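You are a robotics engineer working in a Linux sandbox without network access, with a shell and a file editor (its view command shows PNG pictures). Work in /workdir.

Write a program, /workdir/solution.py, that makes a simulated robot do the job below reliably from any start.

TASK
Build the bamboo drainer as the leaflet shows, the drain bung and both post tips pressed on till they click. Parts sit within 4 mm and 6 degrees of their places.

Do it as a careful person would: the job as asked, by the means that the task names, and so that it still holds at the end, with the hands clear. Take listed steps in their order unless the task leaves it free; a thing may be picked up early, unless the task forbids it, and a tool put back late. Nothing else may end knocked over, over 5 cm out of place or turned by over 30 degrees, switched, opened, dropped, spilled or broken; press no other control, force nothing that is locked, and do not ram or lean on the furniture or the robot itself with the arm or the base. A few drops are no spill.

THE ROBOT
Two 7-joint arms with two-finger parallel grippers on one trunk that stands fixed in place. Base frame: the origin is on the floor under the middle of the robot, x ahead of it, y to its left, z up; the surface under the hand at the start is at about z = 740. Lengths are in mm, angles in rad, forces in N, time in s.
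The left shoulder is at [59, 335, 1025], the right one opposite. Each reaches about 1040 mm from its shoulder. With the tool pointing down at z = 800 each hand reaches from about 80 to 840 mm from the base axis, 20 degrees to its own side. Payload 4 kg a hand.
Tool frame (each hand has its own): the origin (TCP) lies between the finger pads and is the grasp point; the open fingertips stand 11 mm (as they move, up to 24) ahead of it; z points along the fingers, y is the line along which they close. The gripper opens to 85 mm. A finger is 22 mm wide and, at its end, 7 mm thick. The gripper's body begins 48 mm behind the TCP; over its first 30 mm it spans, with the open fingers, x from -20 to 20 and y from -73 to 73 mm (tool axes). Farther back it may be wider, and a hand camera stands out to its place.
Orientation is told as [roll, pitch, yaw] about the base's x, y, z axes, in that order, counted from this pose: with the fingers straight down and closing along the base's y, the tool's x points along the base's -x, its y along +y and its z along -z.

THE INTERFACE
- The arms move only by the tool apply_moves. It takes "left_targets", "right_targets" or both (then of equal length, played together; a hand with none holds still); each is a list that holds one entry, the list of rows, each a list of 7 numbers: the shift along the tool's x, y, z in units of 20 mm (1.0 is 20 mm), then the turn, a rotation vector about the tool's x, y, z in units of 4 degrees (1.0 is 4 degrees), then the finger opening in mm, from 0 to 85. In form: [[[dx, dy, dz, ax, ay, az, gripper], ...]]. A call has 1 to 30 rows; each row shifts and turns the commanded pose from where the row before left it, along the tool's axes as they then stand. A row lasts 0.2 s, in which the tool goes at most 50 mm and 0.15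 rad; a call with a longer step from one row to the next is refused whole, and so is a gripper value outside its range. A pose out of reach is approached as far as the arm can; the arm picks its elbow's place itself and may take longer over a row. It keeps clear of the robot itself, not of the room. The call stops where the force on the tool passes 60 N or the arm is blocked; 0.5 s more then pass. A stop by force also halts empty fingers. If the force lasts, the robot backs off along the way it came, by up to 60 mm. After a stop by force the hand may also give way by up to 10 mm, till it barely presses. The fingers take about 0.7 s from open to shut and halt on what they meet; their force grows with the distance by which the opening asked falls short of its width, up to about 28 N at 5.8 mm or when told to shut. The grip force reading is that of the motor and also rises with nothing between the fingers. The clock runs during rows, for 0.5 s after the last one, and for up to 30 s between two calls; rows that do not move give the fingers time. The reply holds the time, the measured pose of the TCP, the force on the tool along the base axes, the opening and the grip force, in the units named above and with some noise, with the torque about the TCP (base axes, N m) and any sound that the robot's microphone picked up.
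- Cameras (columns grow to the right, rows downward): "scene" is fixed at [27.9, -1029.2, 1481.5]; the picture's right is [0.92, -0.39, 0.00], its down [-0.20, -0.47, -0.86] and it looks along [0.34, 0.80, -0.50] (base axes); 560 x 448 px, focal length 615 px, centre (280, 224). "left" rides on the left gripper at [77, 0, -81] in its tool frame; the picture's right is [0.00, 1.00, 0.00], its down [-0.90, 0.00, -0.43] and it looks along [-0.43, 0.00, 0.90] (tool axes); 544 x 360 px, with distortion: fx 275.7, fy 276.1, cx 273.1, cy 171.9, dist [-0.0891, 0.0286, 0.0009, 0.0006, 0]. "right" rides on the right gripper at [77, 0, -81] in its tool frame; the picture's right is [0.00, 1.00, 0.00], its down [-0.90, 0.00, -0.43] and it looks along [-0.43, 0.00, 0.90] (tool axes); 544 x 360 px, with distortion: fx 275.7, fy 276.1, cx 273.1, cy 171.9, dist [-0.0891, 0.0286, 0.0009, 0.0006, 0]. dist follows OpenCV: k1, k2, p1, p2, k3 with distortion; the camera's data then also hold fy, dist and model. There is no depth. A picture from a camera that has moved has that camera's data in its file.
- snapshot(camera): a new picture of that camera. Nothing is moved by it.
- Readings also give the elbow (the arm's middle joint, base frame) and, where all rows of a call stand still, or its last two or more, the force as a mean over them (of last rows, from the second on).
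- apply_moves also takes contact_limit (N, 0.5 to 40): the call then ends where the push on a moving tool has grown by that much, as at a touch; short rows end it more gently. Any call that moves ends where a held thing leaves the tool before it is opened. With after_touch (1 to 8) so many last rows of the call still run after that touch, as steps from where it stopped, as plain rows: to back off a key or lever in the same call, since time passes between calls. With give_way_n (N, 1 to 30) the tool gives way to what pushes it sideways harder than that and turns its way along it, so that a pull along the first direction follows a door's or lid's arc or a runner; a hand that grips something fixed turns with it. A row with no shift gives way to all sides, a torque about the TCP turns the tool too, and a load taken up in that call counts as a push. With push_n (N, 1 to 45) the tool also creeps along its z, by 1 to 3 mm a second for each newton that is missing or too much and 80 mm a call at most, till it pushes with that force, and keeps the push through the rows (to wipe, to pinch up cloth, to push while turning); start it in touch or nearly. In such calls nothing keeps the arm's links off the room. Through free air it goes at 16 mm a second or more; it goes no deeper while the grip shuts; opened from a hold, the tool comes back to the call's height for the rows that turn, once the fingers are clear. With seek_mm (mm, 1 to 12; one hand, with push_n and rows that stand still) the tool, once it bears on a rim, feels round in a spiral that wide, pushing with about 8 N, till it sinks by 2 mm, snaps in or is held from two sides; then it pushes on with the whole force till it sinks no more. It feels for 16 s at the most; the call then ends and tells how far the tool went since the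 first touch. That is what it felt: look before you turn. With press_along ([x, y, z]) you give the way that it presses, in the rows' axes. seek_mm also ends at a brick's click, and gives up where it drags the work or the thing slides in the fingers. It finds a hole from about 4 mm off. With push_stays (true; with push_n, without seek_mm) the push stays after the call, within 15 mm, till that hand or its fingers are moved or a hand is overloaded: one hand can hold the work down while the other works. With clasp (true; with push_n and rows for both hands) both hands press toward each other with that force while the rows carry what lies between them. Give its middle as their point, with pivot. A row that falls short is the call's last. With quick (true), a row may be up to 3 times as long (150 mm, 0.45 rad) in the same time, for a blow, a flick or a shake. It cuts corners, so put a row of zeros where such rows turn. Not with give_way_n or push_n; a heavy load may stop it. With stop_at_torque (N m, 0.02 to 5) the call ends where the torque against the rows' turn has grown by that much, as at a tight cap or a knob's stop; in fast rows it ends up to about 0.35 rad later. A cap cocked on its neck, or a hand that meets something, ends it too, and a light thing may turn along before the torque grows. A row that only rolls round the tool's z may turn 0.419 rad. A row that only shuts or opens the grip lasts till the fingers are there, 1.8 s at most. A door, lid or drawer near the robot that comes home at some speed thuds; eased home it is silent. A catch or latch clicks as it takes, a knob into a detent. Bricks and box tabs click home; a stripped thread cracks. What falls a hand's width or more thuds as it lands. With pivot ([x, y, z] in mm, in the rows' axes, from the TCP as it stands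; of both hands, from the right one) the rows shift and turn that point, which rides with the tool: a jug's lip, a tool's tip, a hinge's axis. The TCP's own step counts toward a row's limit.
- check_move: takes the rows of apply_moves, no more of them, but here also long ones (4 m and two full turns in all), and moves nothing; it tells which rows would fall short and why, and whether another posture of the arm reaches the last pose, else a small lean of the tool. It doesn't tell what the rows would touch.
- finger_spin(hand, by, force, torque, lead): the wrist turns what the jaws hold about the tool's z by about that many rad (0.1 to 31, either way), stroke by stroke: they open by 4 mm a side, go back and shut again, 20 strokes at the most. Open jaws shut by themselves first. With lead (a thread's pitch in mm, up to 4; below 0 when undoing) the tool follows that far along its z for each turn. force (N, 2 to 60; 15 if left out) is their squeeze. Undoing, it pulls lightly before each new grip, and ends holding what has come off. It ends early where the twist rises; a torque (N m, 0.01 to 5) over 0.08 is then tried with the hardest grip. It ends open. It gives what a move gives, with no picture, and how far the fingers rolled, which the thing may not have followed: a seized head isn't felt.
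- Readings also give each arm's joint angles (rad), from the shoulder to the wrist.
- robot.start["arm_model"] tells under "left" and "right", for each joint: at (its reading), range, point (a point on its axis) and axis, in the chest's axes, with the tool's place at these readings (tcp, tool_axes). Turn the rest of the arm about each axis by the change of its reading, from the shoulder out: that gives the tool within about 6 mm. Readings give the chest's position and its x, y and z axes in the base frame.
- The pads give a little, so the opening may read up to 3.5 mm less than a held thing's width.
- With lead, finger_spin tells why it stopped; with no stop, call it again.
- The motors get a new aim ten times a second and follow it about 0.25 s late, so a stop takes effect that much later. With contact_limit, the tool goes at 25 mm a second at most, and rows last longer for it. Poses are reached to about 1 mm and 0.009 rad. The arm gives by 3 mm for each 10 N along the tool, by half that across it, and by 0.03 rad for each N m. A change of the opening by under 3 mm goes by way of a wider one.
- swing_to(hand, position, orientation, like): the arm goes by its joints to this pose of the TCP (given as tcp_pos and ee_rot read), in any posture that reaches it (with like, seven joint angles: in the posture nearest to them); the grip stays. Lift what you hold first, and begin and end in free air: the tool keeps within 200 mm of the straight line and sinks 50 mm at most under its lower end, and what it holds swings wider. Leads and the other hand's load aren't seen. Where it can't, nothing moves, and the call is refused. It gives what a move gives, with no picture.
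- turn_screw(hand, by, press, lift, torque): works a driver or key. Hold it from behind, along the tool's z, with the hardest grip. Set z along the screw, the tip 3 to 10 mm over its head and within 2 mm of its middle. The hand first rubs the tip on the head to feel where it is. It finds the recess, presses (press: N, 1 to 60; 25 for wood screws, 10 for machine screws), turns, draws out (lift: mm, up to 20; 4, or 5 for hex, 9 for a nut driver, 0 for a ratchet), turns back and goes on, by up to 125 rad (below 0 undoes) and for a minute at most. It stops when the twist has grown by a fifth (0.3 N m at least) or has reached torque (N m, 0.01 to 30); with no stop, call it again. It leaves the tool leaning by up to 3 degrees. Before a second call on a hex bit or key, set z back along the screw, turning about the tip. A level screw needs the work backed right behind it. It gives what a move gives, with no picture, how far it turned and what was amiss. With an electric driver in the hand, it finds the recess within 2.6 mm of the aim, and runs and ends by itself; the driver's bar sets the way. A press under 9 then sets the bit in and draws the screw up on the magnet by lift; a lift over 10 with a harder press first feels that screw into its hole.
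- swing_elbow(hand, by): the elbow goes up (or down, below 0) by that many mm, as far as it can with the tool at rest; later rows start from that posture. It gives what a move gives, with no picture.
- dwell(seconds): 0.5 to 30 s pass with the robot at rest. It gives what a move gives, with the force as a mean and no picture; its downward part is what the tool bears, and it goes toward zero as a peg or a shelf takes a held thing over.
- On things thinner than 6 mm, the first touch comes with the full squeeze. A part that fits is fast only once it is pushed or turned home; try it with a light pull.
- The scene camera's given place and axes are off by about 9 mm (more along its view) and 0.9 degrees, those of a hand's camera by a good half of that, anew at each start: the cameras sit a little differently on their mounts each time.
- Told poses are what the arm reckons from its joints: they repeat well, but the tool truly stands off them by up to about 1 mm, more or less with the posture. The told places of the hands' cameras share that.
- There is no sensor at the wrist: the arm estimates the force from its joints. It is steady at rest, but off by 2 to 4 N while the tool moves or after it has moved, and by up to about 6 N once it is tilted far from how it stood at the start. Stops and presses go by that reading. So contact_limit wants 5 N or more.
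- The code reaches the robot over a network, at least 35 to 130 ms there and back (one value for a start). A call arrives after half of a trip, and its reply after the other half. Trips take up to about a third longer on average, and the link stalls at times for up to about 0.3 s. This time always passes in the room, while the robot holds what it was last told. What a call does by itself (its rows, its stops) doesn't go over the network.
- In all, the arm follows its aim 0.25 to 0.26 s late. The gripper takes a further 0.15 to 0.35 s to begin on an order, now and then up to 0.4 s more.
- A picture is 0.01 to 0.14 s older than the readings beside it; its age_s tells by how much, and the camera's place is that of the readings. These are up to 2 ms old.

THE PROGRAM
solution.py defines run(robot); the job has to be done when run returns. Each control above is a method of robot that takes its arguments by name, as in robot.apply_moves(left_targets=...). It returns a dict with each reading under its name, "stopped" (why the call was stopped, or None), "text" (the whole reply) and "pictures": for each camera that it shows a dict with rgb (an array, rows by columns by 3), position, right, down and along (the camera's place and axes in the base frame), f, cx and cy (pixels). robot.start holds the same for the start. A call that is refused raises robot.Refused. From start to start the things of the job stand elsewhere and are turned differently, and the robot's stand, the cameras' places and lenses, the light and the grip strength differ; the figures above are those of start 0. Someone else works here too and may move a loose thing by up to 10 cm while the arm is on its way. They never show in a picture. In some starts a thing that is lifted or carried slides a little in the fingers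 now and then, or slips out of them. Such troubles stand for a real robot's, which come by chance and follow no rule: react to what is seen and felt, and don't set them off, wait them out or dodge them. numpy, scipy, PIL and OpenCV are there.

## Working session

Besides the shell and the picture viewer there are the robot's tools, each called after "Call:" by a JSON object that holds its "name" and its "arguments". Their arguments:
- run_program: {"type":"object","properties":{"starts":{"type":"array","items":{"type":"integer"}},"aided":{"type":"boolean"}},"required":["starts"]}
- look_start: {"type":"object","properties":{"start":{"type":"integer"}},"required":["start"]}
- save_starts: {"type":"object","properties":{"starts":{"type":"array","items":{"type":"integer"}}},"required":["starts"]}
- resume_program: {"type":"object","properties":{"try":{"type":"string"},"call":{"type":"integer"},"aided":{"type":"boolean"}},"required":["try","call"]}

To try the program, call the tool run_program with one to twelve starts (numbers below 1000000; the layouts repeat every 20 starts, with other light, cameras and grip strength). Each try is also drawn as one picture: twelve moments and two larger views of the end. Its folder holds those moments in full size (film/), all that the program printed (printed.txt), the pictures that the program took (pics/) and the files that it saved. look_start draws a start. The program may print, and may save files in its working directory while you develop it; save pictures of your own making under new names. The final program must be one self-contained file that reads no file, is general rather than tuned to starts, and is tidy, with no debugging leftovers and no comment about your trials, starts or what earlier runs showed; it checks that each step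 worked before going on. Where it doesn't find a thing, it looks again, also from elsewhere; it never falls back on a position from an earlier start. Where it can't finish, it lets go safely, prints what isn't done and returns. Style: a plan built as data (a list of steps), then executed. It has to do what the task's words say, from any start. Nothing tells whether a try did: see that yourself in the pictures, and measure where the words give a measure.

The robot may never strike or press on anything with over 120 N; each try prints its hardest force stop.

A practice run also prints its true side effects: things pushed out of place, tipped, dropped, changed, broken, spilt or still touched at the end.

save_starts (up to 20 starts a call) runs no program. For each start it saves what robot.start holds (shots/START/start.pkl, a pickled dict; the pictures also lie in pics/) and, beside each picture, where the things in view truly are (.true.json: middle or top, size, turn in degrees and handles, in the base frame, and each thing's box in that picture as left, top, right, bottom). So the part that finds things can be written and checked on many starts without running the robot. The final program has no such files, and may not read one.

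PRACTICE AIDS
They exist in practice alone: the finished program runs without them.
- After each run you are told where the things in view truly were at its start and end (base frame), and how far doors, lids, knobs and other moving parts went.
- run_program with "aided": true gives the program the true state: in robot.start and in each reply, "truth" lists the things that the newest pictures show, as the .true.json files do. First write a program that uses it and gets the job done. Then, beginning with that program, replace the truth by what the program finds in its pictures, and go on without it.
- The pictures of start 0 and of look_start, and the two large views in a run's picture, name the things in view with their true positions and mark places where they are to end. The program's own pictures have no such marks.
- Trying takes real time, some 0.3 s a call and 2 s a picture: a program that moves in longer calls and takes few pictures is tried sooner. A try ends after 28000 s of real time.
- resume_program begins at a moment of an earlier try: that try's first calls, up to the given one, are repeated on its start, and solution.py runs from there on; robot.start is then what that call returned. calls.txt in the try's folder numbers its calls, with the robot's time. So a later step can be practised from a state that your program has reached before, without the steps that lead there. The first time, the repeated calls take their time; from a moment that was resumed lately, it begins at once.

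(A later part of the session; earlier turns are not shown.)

```bash
cd /workdir && cat src/d_find.py; cat rep.py; cat off.py; cat lg ed.py
```

```text
# ---------------------------------------------------------------- finding things on the table

CELL = 3.0
AREA = np.stack(np.meshgrid(np.arange(150, 880, CELL), np.arange(-620, 620, CELL), [0.0], indexing="ij"), -1)[:, :, 0]
ON_TABLE = (5, 5, 0, 0, 0, 0.2)


def from_above(views, measure, heights):
    """A map of the table: the least that a measure is at these heights over each cell, as a mean of the views."""
    total, count = 0.0, 0.3
    for view in views:
        image = measure(view).astype(np.float32)
        spots = [view.project(AREA + (TABLE + height) * Z) for height in heights]
        seen = np.all([view.shows(uv) for uv in spots], 0)
        total, count = total + seen * np.min([sample(image, uv) for uv in spots], 0), count + seen
    return (total / count).astype(np.float32)


def likely_places(layers, yaws, count, apart=24):
    """The poses at which a pattern fits best. Each of its layers is (map, points, weight)."""
    scores = []
    for yaw in yaws:
        scores.append(0)
        for chart, points, weight in layers:
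            cells = np.round(level(0, 0, 0, yaw)(points)[:, :2] / CELL).astype(int)
            half = np.abs(cells).max()
            kernel = np.zeros((2 * half + 1, 2 * half + 1), np.float32)
            np.add.at(kernel, tuple((cells + half).T), weight / len(points))
            scores[-1] = scores[-1] + cv2.filter2D(chart, -1, kernel, borderType=cv2.BORDER_CONSTANT)
    best, which, found = np.max(scores, 0), np.argmax(scores, 0), []
    while len(found) < count and best.max() > 0.25:
        cell = np.unravel_index(best.argmax(), best.shape)
        found.append(level(*AREA[cell][:2], TABLE, yaws[which[cell]]))
        best[np.linalg.norm(AREA - AREA[cell], axis=2) < apart] = 0
    return found


def rings(*radii):
    return lathe(*[(r, 0) for r in radii])


def frame_of(length, width):
    """Points along the sides of a rectangle."""
    return np.r_[box(np.linspace(-length / 2, length / 2, 15), (-width / 2, width / 2), [0]),
                 box((-length / 2, length / 2), np.linspace(-width / 2, width / 2, 9), [0])]


def guess_base(views):
    teal = from_above(views, lambda v: v.tone("teal"), [8])
    places = likely_places([(teal, frame_of(290, 190), 1), (teal, frame_of(310, 210), -1)], np.r_[0:180:2] * DEG, 1)
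    return [[place, place @ level(0, 0, 0, np.pi)] for place in places]


def guess_rail(views):
    wood = from_above(views, lambda v: v.tone("wood") * np.clip(5 - v.tone("dark"), 0, 1), [22])
    holes = box(PEG_HOLES + STUD_HOLES, [0], [0])
    layers = [(wood, frame_of(186, 18), 1), (wood, frame_of(206, 48), -0.7), (wood, holes, -0.5)]
    return [[place] for place in likely_places(layers, np.r_[0:180:2] * DEG, 8, 22)]


def guess_tip(views):
    orange = from_above(views, lambda v: v.tone("orange"), [3, 18])
    return [[place] for place in likely_places([(orange, rings(3, 8), 1), (orange, rings(18), -1)], [0], 5)]


def guess_bung(views):
    def black_spots(view):
        black = (view.tone("dark") > 4) & (np.ptp(view.rgb, axis=2) < 0.2 * view.rgb.max(2) + 8)
        black = cv2.morphologyEx(black.astype(np.uint8), cv2.MORPH_OPEN, np.ones((5, 5)))
        _, labels, sizes, _ = cv2.connectedComponentsWithStats(black)
        return sizes[labels, cv2.CC_STAT_AREA] < 1200

    black = from_above(views, black_spots, [10, 22])
    return [[place] for place in likely_places([(black, rings(3, 8), 2), (black, rings(22), -1.5)], [0], 14)]


def guess_cup(views):
    def edges(view):
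        return np.clip(cv2.morphologyEx(view.tone("dark"), cv2.MORPH_GRADIENT, np.ones((3, 3))) / 2, 0, 1)

    rim = from_above(views, edges, [88])
    return [[place] for place in likely_places([(rim, rings(26.5), 1.5), (rim, rings(12, 18, 38), -1.5)], [0], 6)]


def guess_divider(views):
    teal = from_above(views, lambda v: v.tone("teal"), [5, 35, 70, 100])
    places = likely_places([(teal, rings(0, 5), 1), (teal, rings(34), -1)], [0], 3)
    return [[place @ level(0, 0, 0, yaw) for yaw in np.r_[0:90:10] * DEG] for place in places]


def guess_leaflet(views):
    green = from_above(views, lambda v: (v.rgb[..., 1] > v.rgb[..., 0]) & (v.tone("dark") > 2), [40])
    places = likely_places([(green, frame_of(45, 92), 1), (green, frame_of(100, 120), -1)], [0], 5, 40)
    return [[place @ level(x, 0, 0, yaw) for yaw in np.r_[-12:13:3] * DEG for x in (-10, 10)] for place in places]


GUESSES = {"base": guess_base, "rail": guess_rail, "tip": guess_tip, "bung": guess_bung, "cup": guess_cup,
           "divider": guess_divider, "leaflet": guess_leaflet}


def distinct(kind, found):
    """Of finds (pose, quality), those that do not overlap a clearer one, the clearest first."""
    found = sorted(found, key=lambda hit: -hit[1])
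    return [(pose, quality) for i, (pose, quality) in enumerate(found)
            if Clutter([other(bulk(kind)) for other, _ in found[:i]]).leaves_room(pose(bulk(kind)))]


def credible(kind, found, clutter, least):
    """The poses of those finds that are clear enough, and where no other thing is known to be."""
    dbg(" found", kind, *[(pose.p.round(), round(pose.tilt / DEG), round(float(quality), 2)) for pose, quality in found[:3]])  # dbg
    return [pose for pose, quality in found if quality > least and clutter.leaves_room(pose(bulk(kind)))]


def find_standing(kind, views, clutter=None):
    """The things of this kind that stand on the table, as (pose, quality), the clearest first."""
    found = []
    for guesses in GUESSES[kind](views):
        tried = [best_of(views, SHAPES[kind], guess, around(guess, 9, 3), clutter) for guess in guesses]
        found.append(refine(views, SHAPES[kind], max(tried, key=lambda hit: hit[1])[0], ON_TABLE, None, clutter))
    return distinct(kind, found)


def find_rack(views, slots):
    """The poses that the rack may have, given the slots that are filled, as (pose, quality)."""
    def brownness(view):
        return view.rgb[..., 0] > np.maximum(1.15 * view.rgb[..., 1], 1.2 * view.rgb[..., 2])

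    brown = from_above(views, brownness, [25])
    wood = cv2.blur(from_above(views, lambda v: v.tone("wood"), [35, 60, 88]), (3, 3))
    layers = [(brown, frame_of(238, 72), 1), (brown, frame_of(272, 104), -1)]
    layers += [(wood, [at], 0.1) for kind, at in slots if kind == "peg"]
    shape = SHAPES["rack"] + [(SHAPES[kind][0][0], [np.maximum(SHAPES[kind][0][1][0], (-9, -9, 20)) + at])
                              for kind, at in slots]
    found = []
    for place in likely_places(layers, np.r_[0:360:4] * DEG, 1):
        for guess in (place, place @ level(0, 0, 0, np.pi)):
            pose, _ = best_of(views, shape, guess, around(guess, 8, 2, np.r_[-3:4] * DEG))
            found.append(refine(views, shape, pose, ON_TABLE))
    return sorted(found, key=lambda hit: -hit[1])


# ---------------------------------------------------------------- finding a part that fell

def middle(kind):
    return PARTS[kind].top / 2 * Z


def end_for_end(kind, pose):
    return pose @ Pose(2 * middle(kind), turn(np.pi * X))


def resting_poses(kind):
    """The poses that a part may come to rest in, with its middle over the origin."""
    body, fallen = np.concatenate(SHAPES[kind][0][1]) - middle(kind), FALLEN[kind]
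    for tilt, slope in product(fallen.tilts, fallen.slopes):
        angles = (0, tilt, slope) if kind == "rail" else (45, tilt + slope, 0)
        if kind == "rail" or tilt % 180 or not slope:
            axes = Rotation.from_euler("zxy", angles, degrees=True).as_matrix()
            resting = Pose(-axes @ middle(kind) - (body @ axes[2]).min() * Z, axes)
            turns = int(1.3 * np.abs(body).max()) if tilt % 180 or PARTS[kind].period else 1
            yield from (level(0, 0, 0, yaw) @ resting for yaw in np.linspace(0, 2 * np.pi, turns, endpoint=False))


def sweep(kind, views, place, clutter, count=8):
    """Tries every resting pose in every cell around a place; gives the poses with the most evidence."""
    cell, cells, margin, layer, lifts = 2.5, 132, 44, 4.0, (0, 1, 3, 5, 7)
    line = cell * (np.arange(cells + 2 * margin) - cells / 2 - margin)
    origin, grid = np.r_[place[:2], TABLE], box(line, line, [0]).reshape(len(line), -1, 3)
    unexplained = {view: 1 - 0.45 * view.speckle(clutter.tree.data) for view in views}
    edges = lru_cache(None)(lambda view, tone, way: view.edges(tone, way * np.pi / 8) * unexplained[view])
    spots = lru_cache(None)(lambda view, height: view.project(origin + grid + height * layer * Z))

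    @lru_cache(3000)
    def chart(view, tone, way, height):
        uv = spots(view, height)
        return (100 * sample(edges(view, tone, way), uv) * view.shows(uv)).astype(np.uint8)

    best, poses = np.zeros((cells, cells)), np.full((cells, cells), Pose())
    for pose in resting_poses(kind):
        marks = []
        for view in views:
            points, normals, tones = outline(view, ANYWHERE[kind], pose.shifted(origin), spacing=4.0)
            ways = np.round(np.arctan2(normals[:, 1], normals[:, 0]) * 8 / np.pi).astype(int) % 16
            at = np.round(pose(points) / (cell, cell, layer)).astype(int) + (margin, margin, 0)
            marks += [(view, *mark) for mark in np.c_[tones, ways, at].tolist()]
        for lift in lifts:
            total = np.zeros((cells, cells), np.uint32)
            for view, tone, way, i, j, height in marks:
                total += chart(view, tone, way, height + lift)[i:i + cells, j:j + cells]
            score = total / (len(marks) + 5)
            poses[score > best], best = pose.shifted(lift * layer * Z), np.maximum(best, score)
    shifts, found = grid[margin:-margin, margin:-margin], []
    for _ in range(count):
        at = np.unravel_index(best.argmax(), best.shape)
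        found.append(poses[at].shifted(origin + shifts[at]))
        best[np.linalg.norm(shifts - shifts[at], axis=2) < 12] = 0
    return found


def rests(kind, pose, clutter):
    """Whether a part in this pose lies on the table, on the base's floor or on a known thing."""
    cloud = pose(bulk(kind))
    bed = cloud[:, 2].min() - TABLE
    return bed > -4 and (bed < FLOOR + 4 or clutter.gaps(cloud, 5).min() < 5)


def fit_fallen(kind, views, guess, clutter):
    """Fits a part that may lie anyhow, trying it either way round; gives its pose and quality."""
    shape, fits = ANYWHERE[kind], []
    for pose in (guess, end_for_end(kind, guess)):
        for widths in ((6, 4), (3, 2, 1.5)):
            pose, _ = refine(views, shape, pose, (4, 4, 4, 0.2, 0.2, 0.2), Pose(pose(middle(kind))), clutter, widths)
        if FALLEN[kind].reversible and pose.tilt > np.pi / 2:
            pose = end_for_end(kind, pose)
        if pose.tilt < min(10 * DEG, 2.5 / bulk(kind)[:, 0].max()):
            upright = level(*pose(middle(kind)) - middle(kind), pose.yaw)
            pose, _ = refine(views, shape, upright, (3, 3, 3, 0, 0, 0.1), None, clutter)
        matches = [Match(view, shape, pose, 1.5, clutter) for view in views]
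        hits = np.concatenate([[0]] + [m.hits(pose) * (1 - m.borrowed(clutter) / 2) for m in matches if len(m.points)])
        fits.append((pose, hits * rests(kind, pose, clutter)))
    pose, hits = max(fits, key=lambda fit: (fit[1] - 0.6).sum())
    return pose, hits.mean()


def find_fallen(kind, views, place, clutter):
    """The things of this kind that lie or stand around a place, as (pose, quality), the clearest first."""
    return distinct(kind, [fit_fallen(kind, views, guess, clutter) for guess in sweep(kind, views, place, clutter)])


# ---------------------------------------------------------------- a part in the fingers

IN_FINGERS = (0.6, 0.5, 0.5, 0.004, 0.015, 0.02)
PADS = Pose(10 * Z)


def fit_held(views, kind, guess):
    """Fits a part in the tool frame. Only its two ends tell of a slide, so the worse of them gives the quality."""
    pose, _ = refine(views, HELD[kind], guess, IN_FINGERS, PADS)
    matches = [Match(view, HELD[kind], pose, 1.5) for view in views]
    hits = np.concatenate([match.hits(pose) for match in matches])
    down = np.concatenate([match.normals[:, 1] for match in matches])
    return pose, min(hits[end].sum() / (end.sum() + 1) for end in (down > 0.5, down < -0.5))


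def fit_slid(views, kind, guess, way, pivot):
    """Fits a part that may have slid along a way and tipped about a pivot, in the tool frame."""
    slides = np.array(list(product(np.r_[-14:18:0.4], np.r_[-20:20:0.5])))
    poses = [nudged(guess, np.r_[shift * way, tip * DEG * Y], pivot) for shift, tip in slides]
    scores = np.min([support([view], HELD[kind], guess, poses, spacing=1.5, ends=0.5) for view in views], 0)
    slid = fit_held(views, kind, poses[(scores - 0.008 * np.abs(slides).sum(1)).argmax()])
    still = fit_held(views, kind, guess)
    return slid if slid[1] > still[1] + 0.2 else still


# ---------------------------------------------------------------- where a camera sits on its hand

def pad_faces(opening):
    tip = reach_of_fingers(opening) + 0.7
    rim = [(11.2, tip - 38.7), (11.2, tip - 4), (10, tip - 1.2), (7.2, tip)]
    return [("dark", [np.array([(s * x, side * (opening / 2 + 0.3), z) for x, z in rim for s in (-1, 1)])])
            for side in (-1, 1)]


def mount_from_pads(views, mount, shifts, play):
    """The camera's mount, shifted so that the finger pads lie where the pictures show them."""
    views = [view.in_tool_frame() for view in views]
    for view in views:
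        view.camera, view.fingers = mount, np.zeros_like(view.fingers)
    pads = pad_faces(views[0].opening)
    shift, _ = best_of(views, pads, Pose(), [Pose(mount.R @ shift) for shift in shifts])
    return mount.shifted(-refine(views, pads, shift, play)[0].p)


def rough_mount(views, mount):
    across, along = np.arange(-14.4, 14.5, 1.2), np.arange(-24, 24.1, 2)
    return mount_from_pads(views, mount, product(across, across, along), (3, 3, 3, 0, 0, 0))


def calibrate(views, things, mount):
    """Fits the camera's mount together with the poses of things on the table, given as (shape, pose)."""
    shapes, poses = zip(*things)
    for search, width in ((20 * (len(things) == 1), 4.0), (0, 3.0), (0, 2.0), (0, 1.5)):
        marks = [(i, Match(view, shapes[i], best_of([view], shapes[i], pose, around(pose, search, 2))[0], width))
                 for view in remounted(views, mount) for i, pose in enumerate(poses)]

        def unpack(x):
            return (Pose(mount.p + (x[0], x[1], 0), mount.R @ turn(x[3:6] / 100)),
                    [level(*(pose.p + (dx, dy, x[2])), pose.yaw + yaw / 100)
                     for pose, (dx, dy, yaw) in zip(poses, x[6:].reshape(-1, 3))])

        def residuals(x):
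            seat, moved = unpack(x)
            return np.concatenate([m.misses(moved[i], m.view.tool @ seat) * m.clear for i, m in marks] + [x / 20])

        fit = least_squares(residuals, np.zeros(6 + 3 * len(poses)), loss="soft_l1" if search else "cauchy",
                            f_scale=width / 4, max_nfev=20)
        mount, poses = unpack(fit.x)
    raised = mount_from_pads(views[::2], mount, [(0, 0, 0)], (0, 0, 3, 0, 0, 0))
    return raised, [pose.shifted((mount.p - raised.p) * Z) for pose in poses]
"""rep.py RUNGLOB: one line per run"""
import sys,glob,pickle,re,collections,numpy as np
for d in sorted(glob.glob('runs/'+sys.argv[1]),key=lambda d:(d[:8],int(d.split('start')[1]))):
    L=open(d+'/log.txt').read().splitlines(); N=pickle.load(open(d+'/notes.pkl','rb'))['notes']; C=pickle.load(open(d+'/calls.pkl','rb'))
    ev=[]
    for l in L:
        n=l[1:].split()[0]; t=l.split(']',1)[-1].strip()
        if m:=re.match(r'SEARCH (\w+)|TROUBLE (.{,45})|(slid \w+ q \S+)|(fallen \w+ q \S+)|turning \w+ (\w+ \S+)|(DROP.*)',t): ev.append(n+' '+m.group(0))
        elif 'heard' in t and 'snap' not in t: ev.append(n+' '+t.split('heard:')[1].strip()[:20])
        elif 'Error' in l: ev.append(l)
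    q=collections.defaultdict(list)
    for x in N: q[x['what'][0]+':'+x['kind']].append(x['q'])
    low=' '.join(f'{k}{min(v):.2f}' for k,v in q.items() if min(v)<.55)
    z=[x['pose'][0][2]-x['before'][0][2] for x in N if x['what']=='sits'] or [0]
    print(d[5:],'steps',sum('STEP' in l for l in L),'snaps',sum('snap' in l for l in L),'seeks',sum('seek_mm' in k for _,k,_ in C),'z%.1f..%.1f'%(min(z),max(z)),low,'|','; '.join(ev)[:int((sys.argv+[600])[2])])
"""offline helpers: exec src, rebuild views from a run"""
import glob as _g, pickle, json, time
from util import sheet
def dbg(*a):
    with np.printoptions(precision=2, suppress=True, linewidth=200): print(*[round(float(x),2) if isinstance(x,(float,np.floating)) else x for x in a])
for _f in sorted(_g.glob('/workdir/src/*.py')): exec(compile(open(_f).read(),_f,'exec'))
from PIL import Image
np.set_printoptions(suppress=True,linewidth=200,precision=2)
_R0=np.diag([-1.,1,-1])
M0=Pose((77,0,-81.6),np.array([[0,1,0],[-.90245,0,-.4308],[-.4308,0,.90245]]).T)
def tool_of(d,h): return Pose(d[h+'_tcp_pos'],Rotation.from_euler('xyz',d[h+'_ee_rot']).as_matrix()@_R0)
def run_views(run,hand,mount=None,only=None):
    log=pickle.load(open(f'runs/{run}/calls.pkl','rb')); files=sorted(_g.glob(f'runs/{run}/pics/*_{hand}.png'),key=lambda f:int(f.split('/')[-1].split('_')[0])); out=[];k=0;cast=None
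    for i,(n,kw,d) in enumerate(log):
        if 't' in d and hand+'_tcp_pos' in d: last=d
        if hand in d['pictures']:
            f=files[k];k+=1
            if only is not None and i not in only and cast is not None: continue
            p=dict(d['pictures'][hand]);p['rgb']=np.array(Image.open(f).convert('RGB'))
            if cast is None: cast=colour_cast(p['rgb'])
            if only is not None and i not in only: continue
            v=View(p,tool_of(last,hand),last[hand+'_opening'],mount or M0,cast);v.pic=p;v.call=i;v.file=f;out.append(v)
    return out
def truth(s):
    seen={}
    for cam in ['scene','right','left']:
        for t in json.load(open(f'shots/{s%20}/pics/000_{cam}.true.json'))['things']: seen[(t['name'],tuple(t['centre']))]=t
    out={}
    for t in seen.values(): out.setdefault(t['name'].split()[-1],[]).append(level(*t['centre'][:2],t['foot_top_z'][0],t['yaw']*DEG))
    return out
def draw(v,items,k=3,crop=None,fingers=False):
    im=cv2.resize(v.pic['rgb'],None,fx=k,fy=k,interpolation=cv2.INTER_CUBIC);allp=[]
    for shape,pose in items:
        m=Match(v,SHAPES[shape] if isinstance(shape,str) else shape,pose,1.5)
        if not len(m.points): continue
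        uv=v.project(pose(m.points));allp.append(uv)
        for q,h in zip(uv,m.hits(pose)): cv2.circle(im,tuple(np.round((q+.5)*k-.5).astype(int).tolist()),1 if k>1 else 0,(0,255,0) if h>.5 else (255,0,255),-1)
    if fingers: cv2.drawContours(im,cv2.findContours(cv2.resize(v.fingers,None,fx=k,fy=k,interpolation=0),1,2)[0],-1,(255,255,0),1)
    if crop and not allp: im=cv2.resize(im,(crop,crop))
    if crop and allp:
        a=np.concatenate(allp);c=((a.min(0)+a.max(0))/2*k); im=cv2.getRectSubPix(im,(crop,crop),tuple(c.tolist()))
    return im

def up(t): return Pose(t[0],np.array(t[1]))
def note(*a,**k): pass
class Run:
    def __init__(s,run):
        s.dir=_g.glob(f'/workdir/runs/{run}')[0]; s.log=pickle.load(open(s.dir+'/calls.pkl','rb')); N=pickle.load(open(s.dir+'/notes.pkl','rb')); s.notes=N['notes']; s.n0=N['n0']; s.cps=N['cps']; s.files={}
        for h in ('left','right'):
            fs=sorted(_g.glob(f'{s.dir}/pics/*_{h}.png'),key=lambda f:int(f.split('/')[-1].split('_')[0]))
            cs=[i+s.n0 for i,(n,k,d) in enumerate(s.log) if n=='snapshot' and k['camera']==h]
            fs=[f for f in fs if not f.split('/')[-1].startswith('000')]
            s.files.update({c:(h,f) for c,f in zip(cs[::-1],fs[::-1])})
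    def state(s,n):
        c=[x['state'] for x in s.notes if x['n']<=n]; return c[-1] if c else (s.notes[0]['state'] if s.notes else list(s.cps.values())[0])
    def view(s,n):
        h,f=s.files[n]; i=n-s.n0; p=dict(s.log[i][2]['pictures'][h]); p['rgb']=np.array(Image.open(f).convert('RGB'))
        last=next(d for _,_,d in s.log[i::-1] if h+'_tcp_pos' in d); a=next(a for a in s.state(n)['arms'] if a[0]==h)
        v=View(p,tool_of(last,h).shifted(np.array(a[2])),last[h+'_opening'],up(a[1]),np.array(a[3])); v.pic=p; v.hand=h; v.n=n; return v
    def things(s,x):
        st=x['state']; v=s.view(max(n for n in s.files if n<=x['n'])); T=[Thing(k,up(p)) for k,p,h in st['things']]
        for t,(k,p,h) in zip(T,st['things']): t.host=None if h is None else T[h] if isinstance(h,int) else Thing('arm',v.tool)
        return T
    def show(s,sel,out='tmp/a.png',k=2,crop=400,cols=4):
        ims=[]
        for x in s.notes:
            if sel(x) and x['n'] in s.files:
                im=draw(s.view(x['n']),[(x['kind'],up(x['pose']))],k,crop); cv2.putText(im,f"{x['n']} {x['what']} {x['kind']} {x['q']:.2f}",(3,14),0,.5,(255,255,0),1); ims.append(im)
        if out: sheet(ims,out,cols)
        return ims
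def views008(s):
    F=pickle.load(open('/workdir/tmp/found.pkl','rb')); out=[]
    for h in ('right','left'):
        vs=run_views(f'008_start{s}',h)[1:]
        for v,(tp,tR,cp,cR) in zip(vs,F[s][1][h]): v.tool=Pose(tp,tR); v.remount(v.tool.inverse()@Pose(cp,cR))
        out+=vs[:len(vs)-4]
    return out
#!/usr/bin/env bash
# lg RUNGLOB FROM TO [grep -v pattern]
awk -v a=$2 -v b=$3 '{n=substr($1,2)+0} n>=a&&n<=b' /workdir/runs/$1/log.txt | grep -v "${4:-checkpoint}" | sed 's/  */ /g; s/array//g; s/\[ /[/g; s/ \]/]/g; s/^\[\([0-9]*\) [0-9]*s\]/\1/; s/stopped in //; s/ (right hand)//; s/ (left hand)//' | cut -c1-${W:-220}
def sub(f,a,b):
    f=__import__('glob').glob('/workdir/src/'+f+'*')[0] if len(f)==1 else f
    s=open(f).read(); assert s.count(a)==1,(f,a,s.count(a)); open(f,'w').write(s.replace(a,b))
```

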